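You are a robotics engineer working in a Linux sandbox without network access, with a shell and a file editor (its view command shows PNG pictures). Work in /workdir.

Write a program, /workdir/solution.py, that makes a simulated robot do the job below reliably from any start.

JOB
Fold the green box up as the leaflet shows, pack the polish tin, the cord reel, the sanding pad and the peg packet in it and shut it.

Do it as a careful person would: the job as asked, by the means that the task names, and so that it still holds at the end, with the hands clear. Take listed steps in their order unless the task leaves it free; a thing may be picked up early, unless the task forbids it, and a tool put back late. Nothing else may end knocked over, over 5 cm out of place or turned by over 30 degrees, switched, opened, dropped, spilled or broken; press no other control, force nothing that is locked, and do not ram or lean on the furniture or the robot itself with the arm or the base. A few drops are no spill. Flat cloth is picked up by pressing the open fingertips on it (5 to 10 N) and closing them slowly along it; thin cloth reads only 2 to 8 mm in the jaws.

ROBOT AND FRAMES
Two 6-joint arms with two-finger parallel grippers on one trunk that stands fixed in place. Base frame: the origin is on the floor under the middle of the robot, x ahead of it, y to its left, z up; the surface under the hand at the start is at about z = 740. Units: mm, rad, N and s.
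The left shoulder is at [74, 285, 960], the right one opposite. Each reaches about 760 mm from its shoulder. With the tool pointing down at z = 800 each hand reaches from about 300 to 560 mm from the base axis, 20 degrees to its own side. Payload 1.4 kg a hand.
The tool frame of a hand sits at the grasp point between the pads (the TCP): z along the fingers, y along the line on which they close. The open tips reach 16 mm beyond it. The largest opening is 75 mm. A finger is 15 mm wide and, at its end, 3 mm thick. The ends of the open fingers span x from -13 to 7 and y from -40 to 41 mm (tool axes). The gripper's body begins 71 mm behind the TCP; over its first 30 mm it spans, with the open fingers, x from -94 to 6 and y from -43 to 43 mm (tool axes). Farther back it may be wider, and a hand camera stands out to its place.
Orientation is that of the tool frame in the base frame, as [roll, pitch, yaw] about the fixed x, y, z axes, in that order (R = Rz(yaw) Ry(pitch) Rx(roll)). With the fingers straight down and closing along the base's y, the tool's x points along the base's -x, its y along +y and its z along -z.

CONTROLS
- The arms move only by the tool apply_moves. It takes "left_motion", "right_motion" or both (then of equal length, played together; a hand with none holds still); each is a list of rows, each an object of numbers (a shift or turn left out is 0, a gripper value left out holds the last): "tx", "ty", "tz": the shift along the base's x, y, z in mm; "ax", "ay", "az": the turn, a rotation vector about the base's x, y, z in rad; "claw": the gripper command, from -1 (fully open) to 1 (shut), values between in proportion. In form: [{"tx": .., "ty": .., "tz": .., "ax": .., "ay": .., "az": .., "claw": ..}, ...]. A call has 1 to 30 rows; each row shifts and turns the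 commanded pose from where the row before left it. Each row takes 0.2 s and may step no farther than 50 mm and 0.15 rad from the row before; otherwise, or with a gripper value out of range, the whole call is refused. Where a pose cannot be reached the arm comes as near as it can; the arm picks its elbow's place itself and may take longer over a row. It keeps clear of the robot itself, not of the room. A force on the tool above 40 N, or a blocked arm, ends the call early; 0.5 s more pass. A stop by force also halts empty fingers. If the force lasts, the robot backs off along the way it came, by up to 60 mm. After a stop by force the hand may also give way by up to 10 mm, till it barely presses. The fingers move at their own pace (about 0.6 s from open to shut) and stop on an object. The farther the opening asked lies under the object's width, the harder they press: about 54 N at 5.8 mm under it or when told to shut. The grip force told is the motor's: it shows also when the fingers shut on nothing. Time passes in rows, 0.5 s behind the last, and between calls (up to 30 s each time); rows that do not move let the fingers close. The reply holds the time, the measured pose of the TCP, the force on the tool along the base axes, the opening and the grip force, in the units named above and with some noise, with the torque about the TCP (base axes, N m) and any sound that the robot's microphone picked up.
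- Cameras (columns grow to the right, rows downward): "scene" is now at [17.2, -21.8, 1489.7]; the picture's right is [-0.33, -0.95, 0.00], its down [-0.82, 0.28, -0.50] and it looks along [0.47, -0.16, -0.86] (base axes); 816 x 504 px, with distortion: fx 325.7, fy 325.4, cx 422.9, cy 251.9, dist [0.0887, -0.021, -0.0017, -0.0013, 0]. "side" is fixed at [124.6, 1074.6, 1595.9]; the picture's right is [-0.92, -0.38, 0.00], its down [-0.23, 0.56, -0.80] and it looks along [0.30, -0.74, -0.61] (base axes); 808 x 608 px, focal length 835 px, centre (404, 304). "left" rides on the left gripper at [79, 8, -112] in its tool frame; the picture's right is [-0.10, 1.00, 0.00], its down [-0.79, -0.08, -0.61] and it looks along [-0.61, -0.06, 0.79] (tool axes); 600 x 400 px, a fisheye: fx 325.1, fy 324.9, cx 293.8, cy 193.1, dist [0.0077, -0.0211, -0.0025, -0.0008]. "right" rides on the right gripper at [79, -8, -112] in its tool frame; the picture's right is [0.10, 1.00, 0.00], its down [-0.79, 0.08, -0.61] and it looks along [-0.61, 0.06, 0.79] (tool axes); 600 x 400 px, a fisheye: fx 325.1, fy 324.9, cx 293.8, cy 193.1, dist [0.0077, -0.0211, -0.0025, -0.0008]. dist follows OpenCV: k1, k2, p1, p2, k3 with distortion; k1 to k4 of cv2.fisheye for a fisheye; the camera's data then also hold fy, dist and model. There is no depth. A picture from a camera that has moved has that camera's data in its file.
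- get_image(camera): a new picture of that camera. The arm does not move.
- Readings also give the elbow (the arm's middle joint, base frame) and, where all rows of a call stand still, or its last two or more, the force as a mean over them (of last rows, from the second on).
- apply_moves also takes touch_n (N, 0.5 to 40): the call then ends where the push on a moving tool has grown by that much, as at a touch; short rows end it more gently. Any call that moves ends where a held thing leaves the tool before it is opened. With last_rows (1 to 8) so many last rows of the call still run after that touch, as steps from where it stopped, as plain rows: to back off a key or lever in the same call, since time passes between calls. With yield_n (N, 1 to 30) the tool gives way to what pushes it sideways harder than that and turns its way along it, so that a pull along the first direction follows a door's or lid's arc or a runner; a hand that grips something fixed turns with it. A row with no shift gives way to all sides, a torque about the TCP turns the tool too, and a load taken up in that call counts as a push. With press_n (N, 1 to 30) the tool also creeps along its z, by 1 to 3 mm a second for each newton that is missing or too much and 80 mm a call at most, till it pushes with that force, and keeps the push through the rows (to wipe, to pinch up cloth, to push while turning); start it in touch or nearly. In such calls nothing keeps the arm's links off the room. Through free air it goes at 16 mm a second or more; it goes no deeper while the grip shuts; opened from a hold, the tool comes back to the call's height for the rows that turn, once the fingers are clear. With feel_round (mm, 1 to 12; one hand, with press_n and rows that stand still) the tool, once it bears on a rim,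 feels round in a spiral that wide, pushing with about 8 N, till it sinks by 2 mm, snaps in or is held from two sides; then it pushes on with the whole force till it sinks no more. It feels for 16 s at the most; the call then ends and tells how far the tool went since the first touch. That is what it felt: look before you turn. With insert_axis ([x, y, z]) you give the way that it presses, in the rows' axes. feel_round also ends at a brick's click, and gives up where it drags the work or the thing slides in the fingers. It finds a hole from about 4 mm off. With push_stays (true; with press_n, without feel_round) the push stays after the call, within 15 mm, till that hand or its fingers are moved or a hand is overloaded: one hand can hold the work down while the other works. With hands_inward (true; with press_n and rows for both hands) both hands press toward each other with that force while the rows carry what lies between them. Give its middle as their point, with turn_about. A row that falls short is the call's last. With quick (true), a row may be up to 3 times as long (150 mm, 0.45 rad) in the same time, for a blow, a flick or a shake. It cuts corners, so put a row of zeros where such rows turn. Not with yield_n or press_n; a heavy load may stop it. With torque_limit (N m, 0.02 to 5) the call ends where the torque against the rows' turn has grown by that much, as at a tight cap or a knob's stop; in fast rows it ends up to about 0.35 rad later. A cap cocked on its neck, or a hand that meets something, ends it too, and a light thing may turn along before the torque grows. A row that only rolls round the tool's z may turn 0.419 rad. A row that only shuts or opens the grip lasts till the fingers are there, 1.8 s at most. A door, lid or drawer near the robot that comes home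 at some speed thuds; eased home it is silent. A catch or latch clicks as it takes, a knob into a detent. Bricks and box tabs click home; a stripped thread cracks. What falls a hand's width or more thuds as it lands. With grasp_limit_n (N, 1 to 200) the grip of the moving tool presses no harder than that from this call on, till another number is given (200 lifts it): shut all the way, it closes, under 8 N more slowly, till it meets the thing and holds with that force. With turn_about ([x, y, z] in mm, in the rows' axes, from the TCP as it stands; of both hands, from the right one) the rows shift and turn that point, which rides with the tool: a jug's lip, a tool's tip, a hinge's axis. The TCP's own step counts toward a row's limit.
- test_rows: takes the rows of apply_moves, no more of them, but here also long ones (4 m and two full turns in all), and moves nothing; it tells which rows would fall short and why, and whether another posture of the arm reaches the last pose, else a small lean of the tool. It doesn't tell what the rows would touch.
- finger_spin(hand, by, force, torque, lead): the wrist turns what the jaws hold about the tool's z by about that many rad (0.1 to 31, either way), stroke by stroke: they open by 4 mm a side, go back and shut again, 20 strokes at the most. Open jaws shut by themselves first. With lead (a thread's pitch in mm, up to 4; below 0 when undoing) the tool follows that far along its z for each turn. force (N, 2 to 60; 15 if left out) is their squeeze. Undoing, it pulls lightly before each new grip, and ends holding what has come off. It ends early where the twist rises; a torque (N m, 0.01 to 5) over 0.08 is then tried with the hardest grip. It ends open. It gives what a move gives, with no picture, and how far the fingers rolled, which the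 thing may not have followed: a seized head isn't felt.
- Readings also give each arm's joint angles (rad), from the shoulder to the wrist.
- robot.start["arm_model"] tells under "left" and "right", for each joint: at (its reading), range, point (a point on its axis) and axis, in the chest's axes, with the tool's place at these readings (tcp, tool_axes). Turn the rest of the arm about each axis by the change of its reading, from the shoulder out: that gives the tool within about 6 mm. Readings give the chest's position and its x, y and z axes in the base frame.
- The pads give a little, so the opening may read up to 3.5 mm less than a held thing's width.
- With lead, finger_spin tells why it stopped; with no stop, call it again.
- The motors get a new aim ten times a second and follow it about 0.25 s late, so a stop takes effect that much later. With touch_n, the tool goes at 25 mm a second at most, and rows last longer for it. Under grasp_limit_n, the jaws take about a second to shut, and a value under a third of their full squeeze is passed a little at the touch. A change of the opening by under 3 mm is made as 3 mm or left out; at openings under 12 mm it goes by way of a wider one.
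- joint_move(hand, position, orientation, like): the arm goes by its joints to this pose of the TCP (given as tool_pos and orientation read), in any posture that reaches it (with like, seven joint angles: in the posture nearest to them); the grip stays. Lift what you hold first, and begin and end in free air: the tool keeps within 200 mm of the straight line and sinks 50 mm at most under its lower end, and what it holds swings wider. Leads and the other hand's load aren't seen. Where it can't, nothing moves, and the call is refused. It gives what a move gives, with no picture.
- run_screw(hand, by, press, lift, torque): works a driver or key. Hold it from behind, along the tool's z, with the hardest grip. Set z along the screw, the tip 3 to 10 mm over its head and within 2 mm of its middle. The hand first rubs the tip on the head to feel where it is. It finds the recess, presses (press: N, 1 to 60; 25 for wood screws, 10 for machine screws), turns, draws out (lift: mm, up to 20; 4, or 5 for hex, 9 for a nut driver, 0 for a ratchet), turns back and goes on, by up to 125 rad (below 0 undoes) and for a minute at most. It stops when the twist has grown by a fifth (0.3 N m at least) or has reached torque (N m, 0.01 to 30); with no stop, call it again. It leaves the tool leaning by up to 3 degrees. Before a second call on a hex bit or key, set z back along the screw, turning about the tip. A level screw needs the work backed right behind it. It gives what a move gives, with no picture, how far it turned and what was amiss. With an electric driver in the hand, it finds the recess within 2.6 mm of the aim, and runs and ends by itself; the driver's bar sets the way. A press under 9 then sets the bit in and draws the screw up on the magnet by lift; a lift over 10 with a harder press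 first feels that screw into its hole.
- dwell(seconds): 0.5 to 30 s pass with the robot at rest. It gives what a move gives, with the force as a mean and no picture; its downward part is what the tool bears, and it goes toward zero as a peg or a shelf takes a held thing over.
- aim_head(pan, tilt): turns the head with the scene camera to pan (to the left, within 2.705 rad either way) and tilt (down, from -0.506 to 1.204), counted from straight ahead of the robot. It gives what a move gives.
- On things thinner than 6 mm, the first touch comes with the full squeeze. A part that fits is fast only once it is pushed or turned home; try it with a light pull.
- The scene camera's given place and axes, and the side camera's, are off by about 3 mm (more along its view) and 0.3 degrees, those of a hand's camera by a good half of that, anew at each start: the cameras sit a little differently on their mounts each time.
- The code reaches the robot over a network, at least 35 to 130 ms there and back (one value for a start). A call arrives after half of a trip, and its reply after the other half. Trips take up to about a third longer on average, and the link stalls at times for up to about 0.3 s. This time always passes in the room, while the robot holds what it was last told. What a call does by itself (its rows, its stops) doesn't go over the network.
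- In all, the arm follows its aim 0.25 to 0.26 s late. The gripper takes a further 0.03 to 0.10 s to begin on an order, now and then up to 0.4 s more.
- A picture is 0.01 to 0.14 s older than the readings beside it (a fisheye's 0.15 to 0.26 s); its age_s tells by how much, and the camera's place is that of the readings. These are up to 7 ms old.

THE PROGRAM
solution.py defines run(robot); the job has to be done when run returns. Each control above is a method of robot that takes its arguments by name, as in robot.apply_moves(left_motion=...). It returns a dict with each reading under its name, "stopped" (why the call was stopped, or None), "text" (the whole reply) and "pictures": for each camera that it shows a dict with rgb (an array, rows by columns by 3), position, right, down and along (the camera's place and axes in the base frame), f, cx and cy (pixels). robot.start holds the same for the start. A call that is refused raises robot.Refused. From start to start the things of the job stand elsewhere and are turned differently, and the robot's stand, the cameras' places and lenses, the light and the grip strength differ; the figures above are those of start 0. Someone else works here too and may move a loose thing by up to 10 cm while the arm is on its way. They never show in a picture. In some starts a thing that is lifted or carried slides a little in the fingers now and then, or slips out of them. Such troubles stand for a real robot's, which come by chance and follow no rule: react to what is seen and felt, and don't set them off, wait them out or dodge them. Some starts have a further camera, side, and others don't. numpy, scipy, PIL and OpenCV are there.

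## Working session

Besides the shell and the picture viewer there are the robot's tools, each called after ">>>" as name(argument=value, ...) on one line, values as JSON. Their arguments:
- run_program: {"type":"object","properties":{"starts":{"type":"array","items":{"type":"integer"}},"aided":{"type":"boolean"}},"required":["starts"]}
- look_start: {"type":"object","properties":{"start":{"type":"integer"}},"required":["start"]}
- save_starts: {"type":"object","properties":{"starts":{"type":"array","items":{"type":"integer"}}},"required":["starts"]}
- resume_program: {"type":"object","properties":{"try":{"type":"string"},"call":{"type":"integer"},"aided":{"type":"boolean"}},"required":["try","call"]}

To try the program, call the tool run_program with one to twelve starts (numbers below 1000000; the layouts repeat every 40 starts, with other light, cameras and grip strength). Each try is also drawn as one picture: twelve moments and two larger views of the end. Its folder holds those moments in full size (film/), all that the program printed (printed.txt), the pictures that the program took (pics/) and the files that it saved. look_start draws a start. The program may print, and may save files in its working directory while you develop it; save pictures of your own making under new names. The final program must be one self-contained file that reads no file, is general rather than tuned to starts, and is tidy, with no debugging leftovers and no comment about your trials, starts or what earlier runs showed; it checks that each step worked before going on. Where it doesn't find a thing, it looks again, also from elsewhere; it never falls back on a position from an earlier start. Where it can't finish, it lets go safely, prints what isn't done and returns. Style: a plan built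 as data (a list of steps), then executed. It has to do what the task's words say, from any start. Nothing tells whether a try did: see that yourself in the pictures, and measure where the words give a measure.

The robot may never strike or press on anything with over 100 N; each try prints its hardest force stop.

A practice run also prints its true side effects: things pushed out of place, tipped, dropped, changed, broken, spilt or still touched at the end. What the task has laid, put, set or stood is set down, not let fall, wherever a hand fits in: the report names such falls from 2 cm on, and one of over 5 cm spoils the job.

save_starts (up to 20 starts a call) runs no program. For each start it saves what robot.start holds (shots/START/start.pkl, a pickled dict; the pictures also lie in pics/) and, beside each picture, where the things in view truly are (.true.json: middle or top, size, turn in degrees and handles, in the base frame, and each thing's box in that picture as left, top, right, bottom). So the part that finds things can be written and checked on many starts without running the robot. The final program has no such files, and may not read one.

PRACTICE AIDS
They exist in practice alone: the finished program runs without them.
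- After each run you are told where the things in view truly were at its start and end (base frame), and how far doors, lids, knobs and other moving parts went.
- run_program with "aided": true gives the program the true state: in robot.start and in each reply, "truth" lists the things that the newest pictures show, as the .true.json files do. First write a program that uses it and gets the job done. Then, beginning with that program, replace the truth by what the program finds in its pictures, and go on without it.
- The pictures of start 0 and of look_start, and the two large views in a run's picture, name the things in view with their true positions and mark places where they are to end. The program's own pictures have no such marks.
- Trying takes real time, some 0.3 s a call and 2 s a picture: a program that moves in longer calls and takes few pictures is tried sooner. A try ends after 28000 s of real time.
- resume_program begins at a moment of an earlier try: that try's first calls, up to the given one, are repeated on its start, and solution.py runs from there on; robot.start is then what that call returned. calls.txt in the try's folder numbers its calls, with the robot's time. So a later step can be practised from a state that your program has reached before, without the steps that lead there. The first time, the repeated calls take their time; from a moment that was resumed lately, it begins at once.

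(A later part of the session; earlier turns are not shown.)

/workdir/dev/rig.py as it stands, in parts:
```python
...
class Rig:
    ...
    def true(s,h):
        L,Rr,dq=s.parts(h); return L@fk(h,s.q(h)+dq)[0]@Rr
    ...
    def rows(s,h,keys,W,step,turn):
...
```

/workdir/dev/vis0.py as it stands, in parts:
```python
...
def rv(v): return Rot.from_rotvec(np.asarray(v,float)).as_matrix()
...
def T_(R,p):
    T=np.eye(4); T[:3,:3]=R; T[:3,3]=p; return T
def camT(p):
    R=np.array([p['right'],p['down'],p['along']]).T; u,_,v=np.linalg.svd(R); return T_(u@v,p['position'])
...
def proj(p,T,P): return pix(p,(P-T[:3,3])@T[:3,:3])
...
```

View /workdir/tmp/m.png

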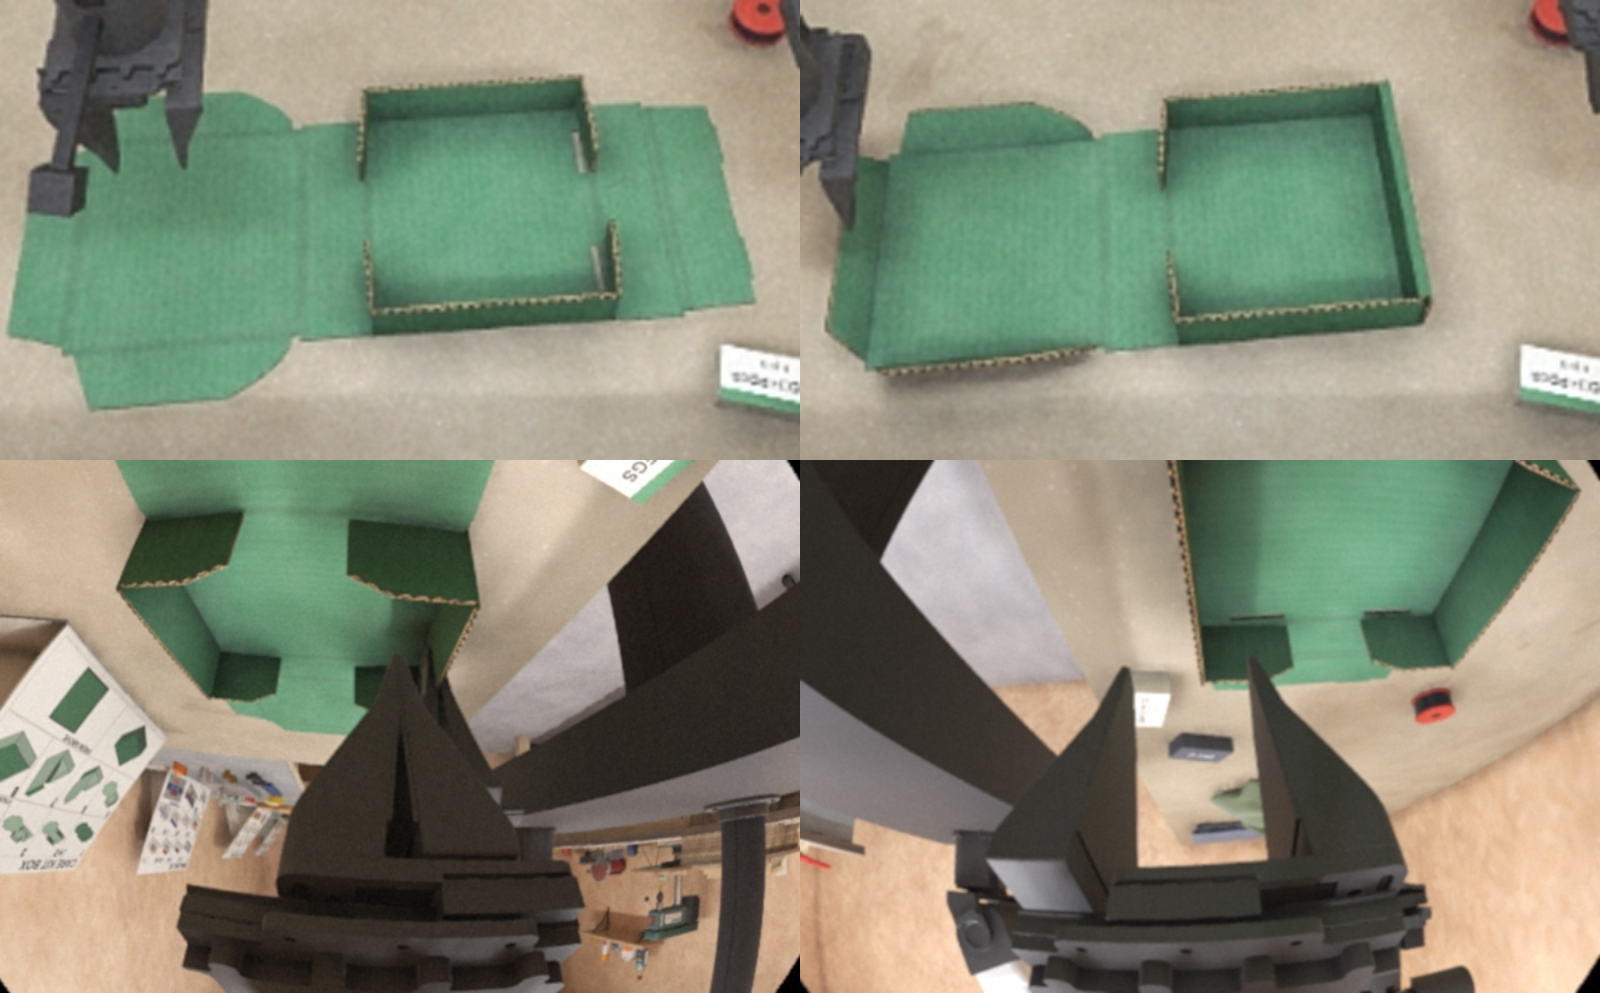

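```bash
cd /workdir; sed -n '/^def run/,$p' runs/021_start8/solution.py | cut -c1-260 | grep -v ^STATE; head -30 runs/021_start8/out.txt | cut -c1-150; for r in 043 044 045; do echo == $r; sed -n '/^def run/,$p' runs/${r}_start8/solution.py | grep -v ^STATE| cut -c1-200; done; head -24 runs/045_start8/out.txt | cut -c1-190; cat runs/053_start8/out.txt | cut -c1-150 | head -48
```

```text
def run(robot):
    g=Rig(robot,STATE)
    park(g,'left')
    crease(g,'right',g.B@flat(-86.5,-30,0),48,'left side',1,last=22)
    g.locate(); g.look('right'); g.mark('a')
    crease(g,'right',g.B@flat(86.5,-40,180),48,'right side',-1,last=0,hold=30)
    g.locate(); g.look('right'); g.mark('b')
   [5] clamped open=66.3 left side=0.0 tip=[-17.86  -1.13  -0.8 ]
   [7] rolled open=53.1 left side=13.6 tip=[-9.2 -0.4 13.8]
   [9] rest open=75.0 left side=13.6 tip=[-24.8  -1.6  -1.1]
   [12] wiggle open=61.5 left side=18.4 tip=[-20.1  -2.    0.9]
   [14] wiggle open=56.4 left side=21.7 tip=[-20.9  -4.1   0. ]
   [16] wiggle open=49.5 left side=33.0 tip=[-20.6  -4.1   1.9]
   [18] wiggle open=40.5 left side=43.5 tip=[-18.3  -5.1   0.4]
   [20] wiggle open=26.1 left side=61.7 tip=[-13.8  -5.6   1.6]
   [22] wiggle open=3.3 left side=88.0 tip=[-4.2 -4.7  0.2]
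   [25] over open=3.3 left side=113.6 tip=[ 2.3 -3.4  3.2]
   [27] rest open=39.9 left side=58.6 tip=[-17.9  -3.6  53.3]
   [29] straddled open=75.0 left side=58.6 tip=[ 1.6 -2.9  0.4]
   [31] up open=39.9 left side=102.9 tip=[18.  -2.7  8.8]
   [33] down open=33.9 left side=110.0 tip=[20.2 -2.4  7.4]
   [35] down open=29.4 left side=114.6 tip=[20.7 -2.8  6.9]
   [37] down open=22.8 left side=115.4 tip=[19.3 -2.8  5.9]
   [39] rest open=75.0 left side=63.9 tip=[ 5.9 -0.6 53.3]
   [41]  t 43.1 [385.0, -26.0, 741.0] 3.0 0 left side=64
MARK a 41
   [45] clamped open=66.9 right side=0.5 tip=[-14.8   1.2  -2. ]
   [47] rolled open=54.3 right side=14.3 tip=[-4.9  1.6 13. ]
   [49] rest open=74.4 right side=14.3 tip=[-20.    0.6  -1.8]
UNREACH right [20.  0.  3.] 4 [ 36.5  87.2  15.6  85.8  97.9 -55.9]
   [52] wiggle open=53.7 right side=20.5 tip=[-17.9   0.6  -0.4]
   [54] wiggle open=46.8 right side=26.9 tip=[-19.7  -0.2   2.3]
   [56] wiggle open=41.1 right side=30.7 tip=[-20.4  -0.9   0.4]
   [58] wiggle open=36.0 right side=43.3 tip=[-18.    1.2   2.5]
   [60] wiggle open=3.0 right side=85.5 tip=[-0.9  2.3 -1.1]
   [63] over open=2.4 right side=115.6 tip=[2.9 2.6 3. ]
   [65] held open=2.1 right side=117.2 tip=[4.1 4.  2.2]
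== 043
def run(robot):
    g=Rig(robot,STATE); h='right'; g.locate(); g.hide=('left back ear','right back ear')
    W=g.B@flat(0,-86.5,90); b=A(0,0,0)
    def go(*keys,**kw):
        nonlocal b
        b=servo(g,h,W,list(keys),b,step=8,**kw); k=keys[-1]; g.show(h,f'{k.p[[0,2]]} b={b} I={g.tip(h,W,k.tip*A(1,-1,1))} LF={g.last["left_wrist_force"][2]}',W,k.tip); g.look(h)
    g.go({h:pegO((-95,100),55,0)},W,step=40); sync(g,h)
    g.go({h:[pegO((-70,14),55,0),pegO((-28,18),55,0)]},W)
    go(pegO((-7,34),50,0,(4,1))); g.wait(2)
    g.go({h:[pegO((-30,28),55,0),pegO((-75,36),55,0),pegO((-75,36),55,42)]},W)
    rise(g,'left'); g.locate(); again=holdside(g,'left'); g.locate(); g.mark('h')
    W=g.B@flat(0,-86.5,90); b=A(0,0,0)
    g.go({h:pegO((-45,34),55,42)},W)
    go(pegO((-2,34),55,42,(5,0)),mask=(0,1,1)); g.mark('f')
    go(pegOI((-2,34),(28,58),(5,-3)),mask=(0,1,1))
    go(pegOI((-2,32),(30,46),(4,-4)),mask=(0,1,1))
    go(pegOI((-2,28),(27,34),(3,-4)),mask=(0,1,1)); g.mark('f2')
    go(pegOI((-2,22),(19,23),(2,-4)),mask=(0,1,1))
    g.go({h:pegO((-2,20),0,9,(0,-5),n=5,clamp=True)},W,grasp_limit_n=30); g.show(h,'',W); g.look(h); g.mark('f3')
== 044
def run(robot):
    g=Rig(robot,STATE); g.locate()
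    sweep2(g,'right',g.B@flat(86.5,-25,180),lean(90,30,90),'right side'); g.mark('s')
    g.wait(10); g.look('scene')
== 045
def run(robot):
    g=Rig(robot,STATE); g.locate()
    sweep2(g,'right',g.B@flat(-86.5,-25,0),lean(90,30,90),'left side'); g.mark('s')
    for su in (-1,1): ear(g,'right',su,-1,lean(90,35,90))
    away(g,'right'); away(g,'left'); g.locate(); g.mark('d')
    hold(g,'right',0,-45,lean(90,25,90),o=30)
    for su in (-1,1): ear(g,'left',su,1,lean(-90,35,-90))
    away(g,'left'); away(g,'right'); g.locate(); g.look('scene'); g.mark('e')
     158 left side 100 106.8 [-4.5 -0.5 -1.7] [-4.5  0.  -1.7]
     160 left side 118 122.8 [-2.7 -0.1 -0.2] [-7.2  0.  -1.9]
     162 left side 132 134.6 [-0.2  0.2  0.2] [-7.4  0.  -1.7]
[164] 10 r tip=[23.3 -0.8 29.1] F=[-4.3 -1.4  7.8] open=0.3
   [165]  t 382.8 [379.0, -35.0, 741.0] 3.0 0 left back ear=-8 left front ear=-8 left side=138 right back ear=-44 right front ear=-44 right side=95
[167] 16 r tip=[26.4 -1.1 25.2] F=[-6.8 -1.6 13.9] open=0.0
   [168]  t 385.8 [379.0, -35.0, 741.0] 3.0 0 left back ear=-27 left front ear=-27 left side=146 right back ear=-44 right front ear=-44 right side=95
[170] 22 r tip=[30.  -1.6 17.8] F=[-5.8  0.5 14.6] open=0.0
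   [171]  t 388.8 [379.0, -35.0, 741.0] 3.0 0 left back ear=-73 left front ear=-74 left side=160 right back ear=-44 right front ear=-44 right side=95
   [173]  t 392.4 [380.0, -35.0, 741.0] 3.0 0 left back ear=-75 left front ear=-75 left side=160 right back ear=-44 right front ear=-44 right side=95
   [175] rest t 396.4 [380.0, -35.0, 741.0] 3.0 0 left back ear=-41 left front ear=-41 left side=94 right back ear=-44 right front ear=-44 right side=95
MARK s 175
   [184] held t 412.3 [381.0, -32.0, 745.0] 2.0 2 back wall=2 front wall=-9 left back ear=-41 left front ear=29 left side=109 right back ear=-44 right front ear=-44 right side=95 wall top=6
   [186] rest t 415.7 [383.0, -33.0, 741.0] 3.0 0 left back ear=-40 left front ear=4 left side=94 right back ear=-44 right front ear=-44 right side=95
   [195] held t 432.6 [383.0, -32.0, 744.0] 3.0 1 back wall=2 front wall=-6 inner wall=2 left back ear=-40 left front ear=4 left side=94 right back ear=-43 right front ear=20 right side=110 
   [197] rest t 436.1 [377.0, -38.0, 741.0] 0.0 0 left back ear=-40 left front ear=4 left side=94 right back ear=-43 right front ear=5 right side=94
MARK d 202
   [213] held t 471.9 [379.0, -43.0, 743.0] 0.0 1 back wall=-4 left back ear=24 left front ear=2 left side=104 right back ear=-43 right front ear=5 right side=94
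   [215] rest t 475.1 [380.0, -43.0, 741.0] -1.0 0 left back ear=4 left front ear=2 left side=94 right back ear=-43 right front ear=5 right side=94
   [224] held t 491.2 [380.0, -43.0, 741.0] -1.0 0 left back ear=4 left front ear=2 left side=94 right back ear=138 right front ear=5 right side=91
   [226] rest t 494.3 [380.0, -43.0, 741.0] -1.0 0 left back ear=4 left front ear=2 left side=94 right back ear=80 right front ear=5 right side=91
   [232]  t 504.6 [379.0, -42.0, 742.0] -1.0 0 left back ear=4 left front ear=2 left side=94 right back ear=80 right front ear=5 right side=91
MARK e 232
   [363] rolled open=46.8 right lid wing=5.4 tip=[ 2.61 -1.91 12.47]
   [380] wiggled 13 open=11.1 right lid wing=75.0 tip=[-8.5 -1.7  1.2]
   [384] over t 718.2 [376.0, -41.0, 742.0] 3.0 0 right lid wing=116
   [388] rest t 722.0 [375.0, -41.0, 742.0] 3.0 0 right lid wing=65
   [393] rolled open=43.2 left lid wing=14.6 tip=[-3.7  2.3 11.6]
   [404] wiggled 8 open=2.4 left lid wing=87.7 tip=[-4.   6.4  1.8]
   [408] over t 752.5 [373.0, -41.0, 742.0] 4.0 0 left lid wing=117 right lid wing=65
   [412] rest t 756.3 [371.0, -39.0, 741.0] 4.0 0 left lid wing=66 right lid wing=65
   [417] rolled open=52.5 lid flap=47.4 tip=[-6.3 -1.3 15.6]
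   [427] wiggled 7 open=3.0 lid flap=87.2 tip=[-1.4 -3.2  1.5]
   [431] over t 785.8 [372.0, -40.0, 742.0] 4.0 0 left lid wing=66 lid flap=114 right lid wing=65
   [435] rest t 789.6 [371.0, -41.0, 742.0] 4.0 0 left lid wing=66 lid flap=64 right lid wing=65
MARK c 435
     443 right lid wing 110 106.9 [2.6 0.2 6.3] [2.6 0.  6.3] [6.4, 2.0, 0.4]
     445 right lid wing 130 129.3 [1.1 1.  2.1] [3.8 0.  8.5] [1.6, 1.0, 2.6]
     447 right lid wing 150 152.3 [-1.   2.   1.7] [ 2.8  0.  10.2] [2.2, -0.6, 3.5]
     449 right lid wing 170 167.5 [ 1.3  1.9 -0.2] [4.1 0.  9.9] [3.4, 0.5, 3.3]
     451 right lid wing 170 168.8 [1.  2.1 0.3] [ 5.1  0.  10.3] [3.6, -0.6, 3.6]
     453 right lid wing 170 172.0 [-2.9  2.7  1.3] [ 2.2  0.  11.6] [3.2, -0.8, 2.9]
   [455]  t 816.8 [372.0, -40.0, 742.0] 4.0 0 left lid wing=66 lid flap=64 right lid wing=172
   [457] rest t 820.8 [372.0, -40.0, 742.0] 4.0 0 left lid wing=66 lid flap=64 right lid wing=102
     461 left lid wing 110 104.4 [-2.6  0.5 -1. ] [-2.6  0.  -1. ] [-5.0, -0.3, 1.4]
     463 left lid wing 130 115.0 [3.7 0.2 0.5] [ 1.1  0.  -0.5] [-4.0, 0.0, 2.2]
     465 left lid wing 150 132.9 [ 8.1 -0.6  1.8] [9.2 0.  1.3] [-7.0, -1.6, 6.6]
     467 left lid wing 170 168.9 [ 7.5 -1.   3.1] [16.7  0.   4.4] [-0.4, -0.4, 6.8]
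     469 left lid wing 170 169.7 [ 6.7 -1.   3.4] [23.4  0.   7.7] [-3.0, -1.3, 4.0]
     471 left lid wing 170 168.8 [ 6.6 -1.3  2.7] [25.   0.  10.5] [-4.2, -2.1, 4.0]
   [473]  t 837.5 [372.0, -40.0, 742.0] 4.0 0 left lid wing=169 lid flap=64 right lid wing=102
   [475] rest t 841.1 [372.0, -40.0, 742.0] 4.0 0 left lid wing=99 lid flap=64 right lid wing=102
MARK w 475
```

```bash
cd /workdir; cat runs/047_start8/out.txt | cut -c1-170 | sed 's,front ear,fe,g;s,left ,L,g;s,right ,R,g'| head -24; cat runs/048_start8/out.txt | cut -c1-190 | sed 's,front ear,fe,g;s,left ,L,g;s,right ,R,g'| head -16; cat runs/051_start8/out.txt runs/052_start8/out.txt | cut -c1-190 | sed 's,front ear,fe,g;s,left ,L,g;s,right ,R,g'| grep -v "^\[.*r tip" | sed -n '1,9p;20,36p'; python3 - <<'E'
import pickle
r=pickle.load(open('/workdir/shots/8/start.pkl','rb'))
print([k for k in r]); print(r['text'][:1200])
E
```

```text
   [279] rolled open=45.3 inner wall=-1.1 tip=[-5.23  3.18 12.34]
   [292] wiggled 10 open=2.7 inner wall=78.4 tip=[-1.   5.6  2.1]
   [296] over t 606.1 [378.0, -41.0, 741.0] 3.0 0 inner wall=104 Lfe=84 Lside=89 Rfe=90 Rside=92 wall top=18
[302] pinch l tip=[-86.5  36.2   8. ] F=[-0.1  0.3 17.6] open=2.1
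   [303]  t 617.2 [377.0, -41.0, 741.0] 3.0 0 inner wall=84 Lfe=84 Lside=90 Rfe=87 Rside=92 wall top=6
   [307] carried t 622.9 [378.0, -40.0, 742.0] 4.0 0 front wall=69 inner wall=34 Lfe=88 Lside=90 Rfe=89 Rside=91 wall top=5
   [309] rest t 626.8 [378.0, -40.0, 741.0] 4.0 0 front wall=36 inner wall=56 Lfe=85 Lside=90 Rfe=87 Rside=91 wall top=6
MARK r 309
[314] [-1. 30.] b=[ 0.   1.4 -5. ] I=[28.  -0.7 69.8] r tip=[ 2.1 -0.6 31.7] F=[-3.3 -0.5  2.1] open=46.2
   [315]  t 634.4 [378.0, -40.0, 741.0] 4.0 0 front wall=90 inner wall=60 Lfe=90 Lside=90 Rfe=90 Rside=91 wall top=7
MARK f 316
[318] [-1. 30.] b=[0.  2.  0.3] I=[32.2 -0.3 53.7] r tip=[ 1.6 -0.3 27.2] F=[-5.  -4.5  0.3] open=38.7
   [319]  t 636.5 [378.0, -40.0, 741.0] 4.0 0 front wall=90 inner wall=86 Lfe=90 Lside=90 Rfe=90 Rside=91 wall top=12
[321] [-1. 28.] b=[0.  2.6 0.8] I=[34.5 -0.6 41.8] r tip=[ 1.7 -0.7 27.4] F=[-3.4  1.   0.3] open=35.1
   [322]  t 637.8 [378.0, -40.0, 741.0] 4.0 0 front wall=90 inner wall=102 Lfe=90 Lside=90 Rfe=90 Rside=91 wall top=15
[325] [-1. 24.] b=[ 0.   3.8 -4.2] I=[30.2 -0.6 33.2] r tip=[ 1.3 -0.7 26.8] F=[-2.2  0.3  5.2] open=28.5
   [326]  t 639.6 [378.0, -40.0, 741.0] 4.0 0 front wall=90 inner wall=117 Lfe=90 Lside=90 Rfe=90 Rside=91 wall top=16
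MARK f2 327
[329] [-1. 20.] b=[  0.    4.9 -10. ] I=[20.8 -0.6 25.2] r tip=[ 0.8 -0.6 24. ] F=[-2.1  0.   8.8] open=18.3
   [330]  t 641.6 [378.0, -40.0, 741.0] 4.0 0 front wall=90 inner wall=136 Lfe=90 Lside=90 Rfe=90 Rside=91 wall top=18
[332]  r tip=[ 5.3 -1.4 24.1] F=[-1.1  4.1  8.1] open=12.9
   [333]  t 644.1 [378.0, -40.0, 741.0] 4.0 0 front wall=91 inner wall=132 Lfe=90 Lside=90 Rfe=90 Rside=91 wall top=34
MARK f3 333
[314] [-1. 30.] b=[ 0.   -0.27 -3.92] I=[25.38  0.01 69.68] r tip=[-0.62  0.11 31.73] F=[-1.32  1.19  1.1 ] open=46.2
   [315]  t 634.2 [378.0, -40.0, 741.0] 4.0 0 front wall=86 inner wall=61 Lfe=89 Lside=90 Rfe=90 Rside=91 wall top=7
[316] [-1. 30.] b=[ 0.  -0.4 -2.8] I=[31.   0.1 55.5] r tip=[ 0.5  0.1 28.8] F=[-4.7 -2.8  3.1] open=38.4
   [317]  t 635.4 [378.0, -40.0, 741.0] 4.0 0 front wall=90 inner wall=84 Lfe=90 Lside=90 Rfe=90 Rside=91 wall top=12
[318] [-1. 28.] b=[ 0.  -0.2 -2.2] I=[32.5 -0.1 41.9] r tip=[-0.2 -0.1 27.3] F=[-2.  -1.7  4.4] open=35.1
   [319]  t 636.7 [378.0, -40.0, 741.0] 4.0 0 front wall=90 inner wall=105 Lfe=90 Lside=90 Rfe=90 Rside=91 wall top=16
[320] [-1. 24.] b=[ 0.  -0.2 -1.4] I=[28.5 -0.1 29.3] r tip=[-0.5 -0.1 23.1] F=[-1.8  0.   4.3] open=28.2
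   [321]  t 637.9 [378.0, -40.0, 741.0] 4.0 0 front wall=90 inner wall=126 Lfe=90 Lside=90 Rfe=90 Rside=91 wall top=16
[322] [-1. 22.] b=[ 0.  -0.3 -2.5] I=[20.6  0.2 23.5] r tip=[ 0.6  0.2 23.2] F=[-2.3  1.9  6.5] open=20.1
   [323]  t 639.1 [378.0, -40.0, 741.0] 4.0 0 front wall=90 inner wall=135 Lfe=90 Lside=90 Rfe=90 Rside=91 wall top=22
[324]  r tip=[ 5.6 -0.6 20.4] F=[-0.7  3.7 10.8] open=15.6
   [325]  t 641.1 [378.0, -40.0, 741.0] 4.0 0 front wall=91 inner wall=131 Lfe=90 Lside=90 Rfe=90 Rside=91 wall top=35
MARK f3 325
   [328]  t 644.7 [378.0, -40.0, 743.0] 4.0 1 front wall=91 inner wall=123 Lfe=90 Lside=90 Rfe=90 Rside=91 wall top=56
MARK u 328
UNREACH L[ 55.  -82.5 110. ] [-45.4  74.1 -75.9  79.2 -13.5  43.9]
[330]  l tip=[-22.74 -79.97  11.87] F=[-0.66  3.45  1.  ] open=0.0
   [331]  t 651.4 [378.0, -40.0, 743.0] 4.0 1 front wall=91 inner wall=121 Lfe=90 Lside=90 Rside=91 wall top=58
[332]  l tip=[-25.7 -78.1   0.1] F=[ 0.3  2.8 11.3] open=0.0
   [333]  t 653.2 [378.0, -41.0, 743.0] 4.0 1 front wall=91 inner wall=121 Lfe=90 Lside=90 Rside=91 wall top=58
MARK t 333
   [335]  t 655.2 [378.0, -41.0, 742.0] 4.0 0 front wall=91 inner wall=121 Lfe=90 Lside=90 Rside=91 wall top=58
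   [337]  t 656.8 [378.0, -41.0, 742.0] 4.0 0 front wall=91 inner wall=121 Lfe=90 Lside=90 Rside=91 wall top=58
MARK t2 337
   [340]  t 659.8 [378.0, -41.0, 742.0] 4.0 0 front wall=91 inner wall=121 Lfe=90 Lside=90 Rside=91 wall top=58
  [345] TEXT heard: click, click
   [346]  t 663.9 [378.0, -41.0, 741.0] 4.0 0 front wall=90 inner wall=101 Lfe=90 Lside=90 Rside=91 wall top=80
   [348]  t 665.4 [378.0, -41.0, 741.0] 4.0 0 front wall=90 inner wall=91 Lfe=90 Lside=90 Rside=91 wall top=90
   [350]  t 666.8 [378.0, -41.0, 741.0] 4.0 0 front wall=90 inner wall=87 Lfe=90 Lside=90 Rside=91 wall top=94
MARK p 350
   [353]  t 669.3 [378.0, -42.0, 741.0] 4.0 0 front wall=90 inner wall=87 Lfe=90 Lside=90 Rside=91 wall top=94
   [355]  t 672.1 [378.0, -42.0, 741.0] 4.0 0 front wall=89 inner wall=87 Lfe=90 Lside=90 Rside=91 wall top=92
MARK g 355
['stopped', 'text', 'time', 'left_tool_pos', 'left_orientation', 'left_wrist_force', 'left_ft_torque', 'left_opening', 'left_gripper_force', 'left_joint angles', 'left_elbow', 'right_tool_pos', 'right_orientation', 'right_wrist_force', 'right_ft_torque', 'right_opening', 'right_gripper_force', 'right_joint angles', 'right_elbow', 'chest position', 'chest axes', 'head pan, tilt', 'pictures', 'arm_model']
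time: 0.0
left_tool_pos: [271.4, -0.3, 953.0]
left_orientation: [3.131, -0.005, 3.14]
left_wrist_force: [-0.3, 0.3, -0.1]
left_ft_torque: [0.02, -0.03, 0.03]
left_opening: 75.0
left_gripper_force: 0.1
left_joint angles: [0.867, 0.492, 0.0, 1.318, 1.344, 1.574, 0.866]
left_elbow: [153.1, 189.8, 1192.9]
right_tool_pos: [278.2, -330.1, 982.9]
right_orientation: [3.136, -0.002, -3.137]
right_wrist_force: [0.4, 0.2, -0.8]
right_ft_torque: [0.01, 0.01, 0.02]
right_opening: 75.0
right_gripper_force: 0.2
right_joint angles: [-0.117, -0.03, 0.0, 1.843, 1.33, 1.566, -0.122]
right_elbow: [72.1, -301.0, 1224.0]
chest position: [-0.0, -0.1, 960.1]
chest axes: [[1.0, 0.0004, 0.0], [-0.0004, 1.0, 0.0], [0.0, 0.0, 1.0]]
head pan, tilt: [-0.024, 0.977]
```

```bash
cd /workdir; python3 - <<'E'
import sys,json,glob; sys.path.insert(0,'dev')
from vis0 import *
sz=set(); rows=[]
for s in range(40):
    st=pickle.load(open(f'shots/{s}/start.pkl','rb')); d={}
    for f in glob.glob(f'shots/{s}/pics/*.true.json'):
        for t in json.load(open(f)).get('things',[]): d[t['name']]=t
    sz.add(str([(d[n]['size'],d[n]['foot_top_z']) for n in ('green box','polish tin','cord reel','sanding pad','peg packet') if n in d])+str(np.round(st['chest position'][2],-1)))
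    b=d['green box']; B=T_(rv([0,0,np.radians(b['yaw'])]),[*b['centre'][:2],740])
    for cam in ('scene','left','right'):
        p=st['pictures'][cam]; im=cv2.GaussianBlur(p['rgb'].astype(np.float32),(0,0),1); c=(im[...,1]-im[...,0])/(im[...,1]+im[...,0]+20)
        def at(P):
            m=proj(p,camT(p),P); ok=(m>5).all(1)&(m<np.array(c.shape[::-1])-5).all(1); m=m[ok].astype(int); v=im[m[:,1],m[:,0]]; return c[m[:,1],m[:,0]],v
        U,V=np.meshgrid(np.arange(-70,70,10),np.arange(-150,290,10)); ci,vi=at(np.c_[U.ravel(),V.ravel(),0*U.ravel()]@B[:3,:3].T+B[:3,3])
        U,V=np.meshgrid(np.arange(350,600,10),np.arange(-400,-150,10)); co,vo=at(np.c_[U.ravel(),V.ravel(),740+0*U.ravel()])
        k=vo.sum(1)>330
        rows.append((cam,np.percentile(ci,80) if len(ci)>100 else np.nan,np.median(co[k]) if k.sum()>50 else np.nan,*(np.median(vo[k],0) if k.sum()>50 else [np.nan]*3)))
print(sz)
for cam in ('scene','left','right'):
    a=np.array([r[1:] for r in rows if r[0]==cam]); print(cam); print(np.nanpercentile(a,[0,5,50,95,100],axis=0).T)
E
```

```text
{'[([173.0, 173.0, 3.0], [740.0, 743.0]), ([51.0, 51.0, 20.0], [740.0, 760.0]), ([48.0, 48.0, 22.0], [740.0, 762.0]), ([66.0, 42.0, 20.0], [740.0, 760.0]), ([70.0, 36.0, 21.0], [740.0, 761.0])]960.0'}
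scene
[[  0.15   0.16   0.19   0.22   0.23]
 [ -0.08  -0.07  -0.04  -0.02   0.  ]
 [146.76 149.29 177.26 207.26 219.04]
 [129.03 137.6  162.38 191.86 202.16]
 [105.1  117.84 141.34 176.51 183.1 ]]
left
[[  0.17   0.17   0.19   0.22   0.22]
 [ -0.06  -0.05  -0.04  -0.02  -0.  ]
 [154.04 167.08 192.51 217.38 234.16]
 [143.36 149.55 176.9  199.72 214.14]
 [117.73 131.52 156.46 179.71 192.86]]
right
[[  0.16   0.17   0.19   0.21   0.22]
 [ -0.07  -0.06  -0.04  -0.01  -0.01]
 [151.85 165.78 188.38 232.03 241.32]
 [137.38 145.26 178.71 216.13 232.45]
 [117.8  121.25 156.48 200.84 214.3 ]]
```

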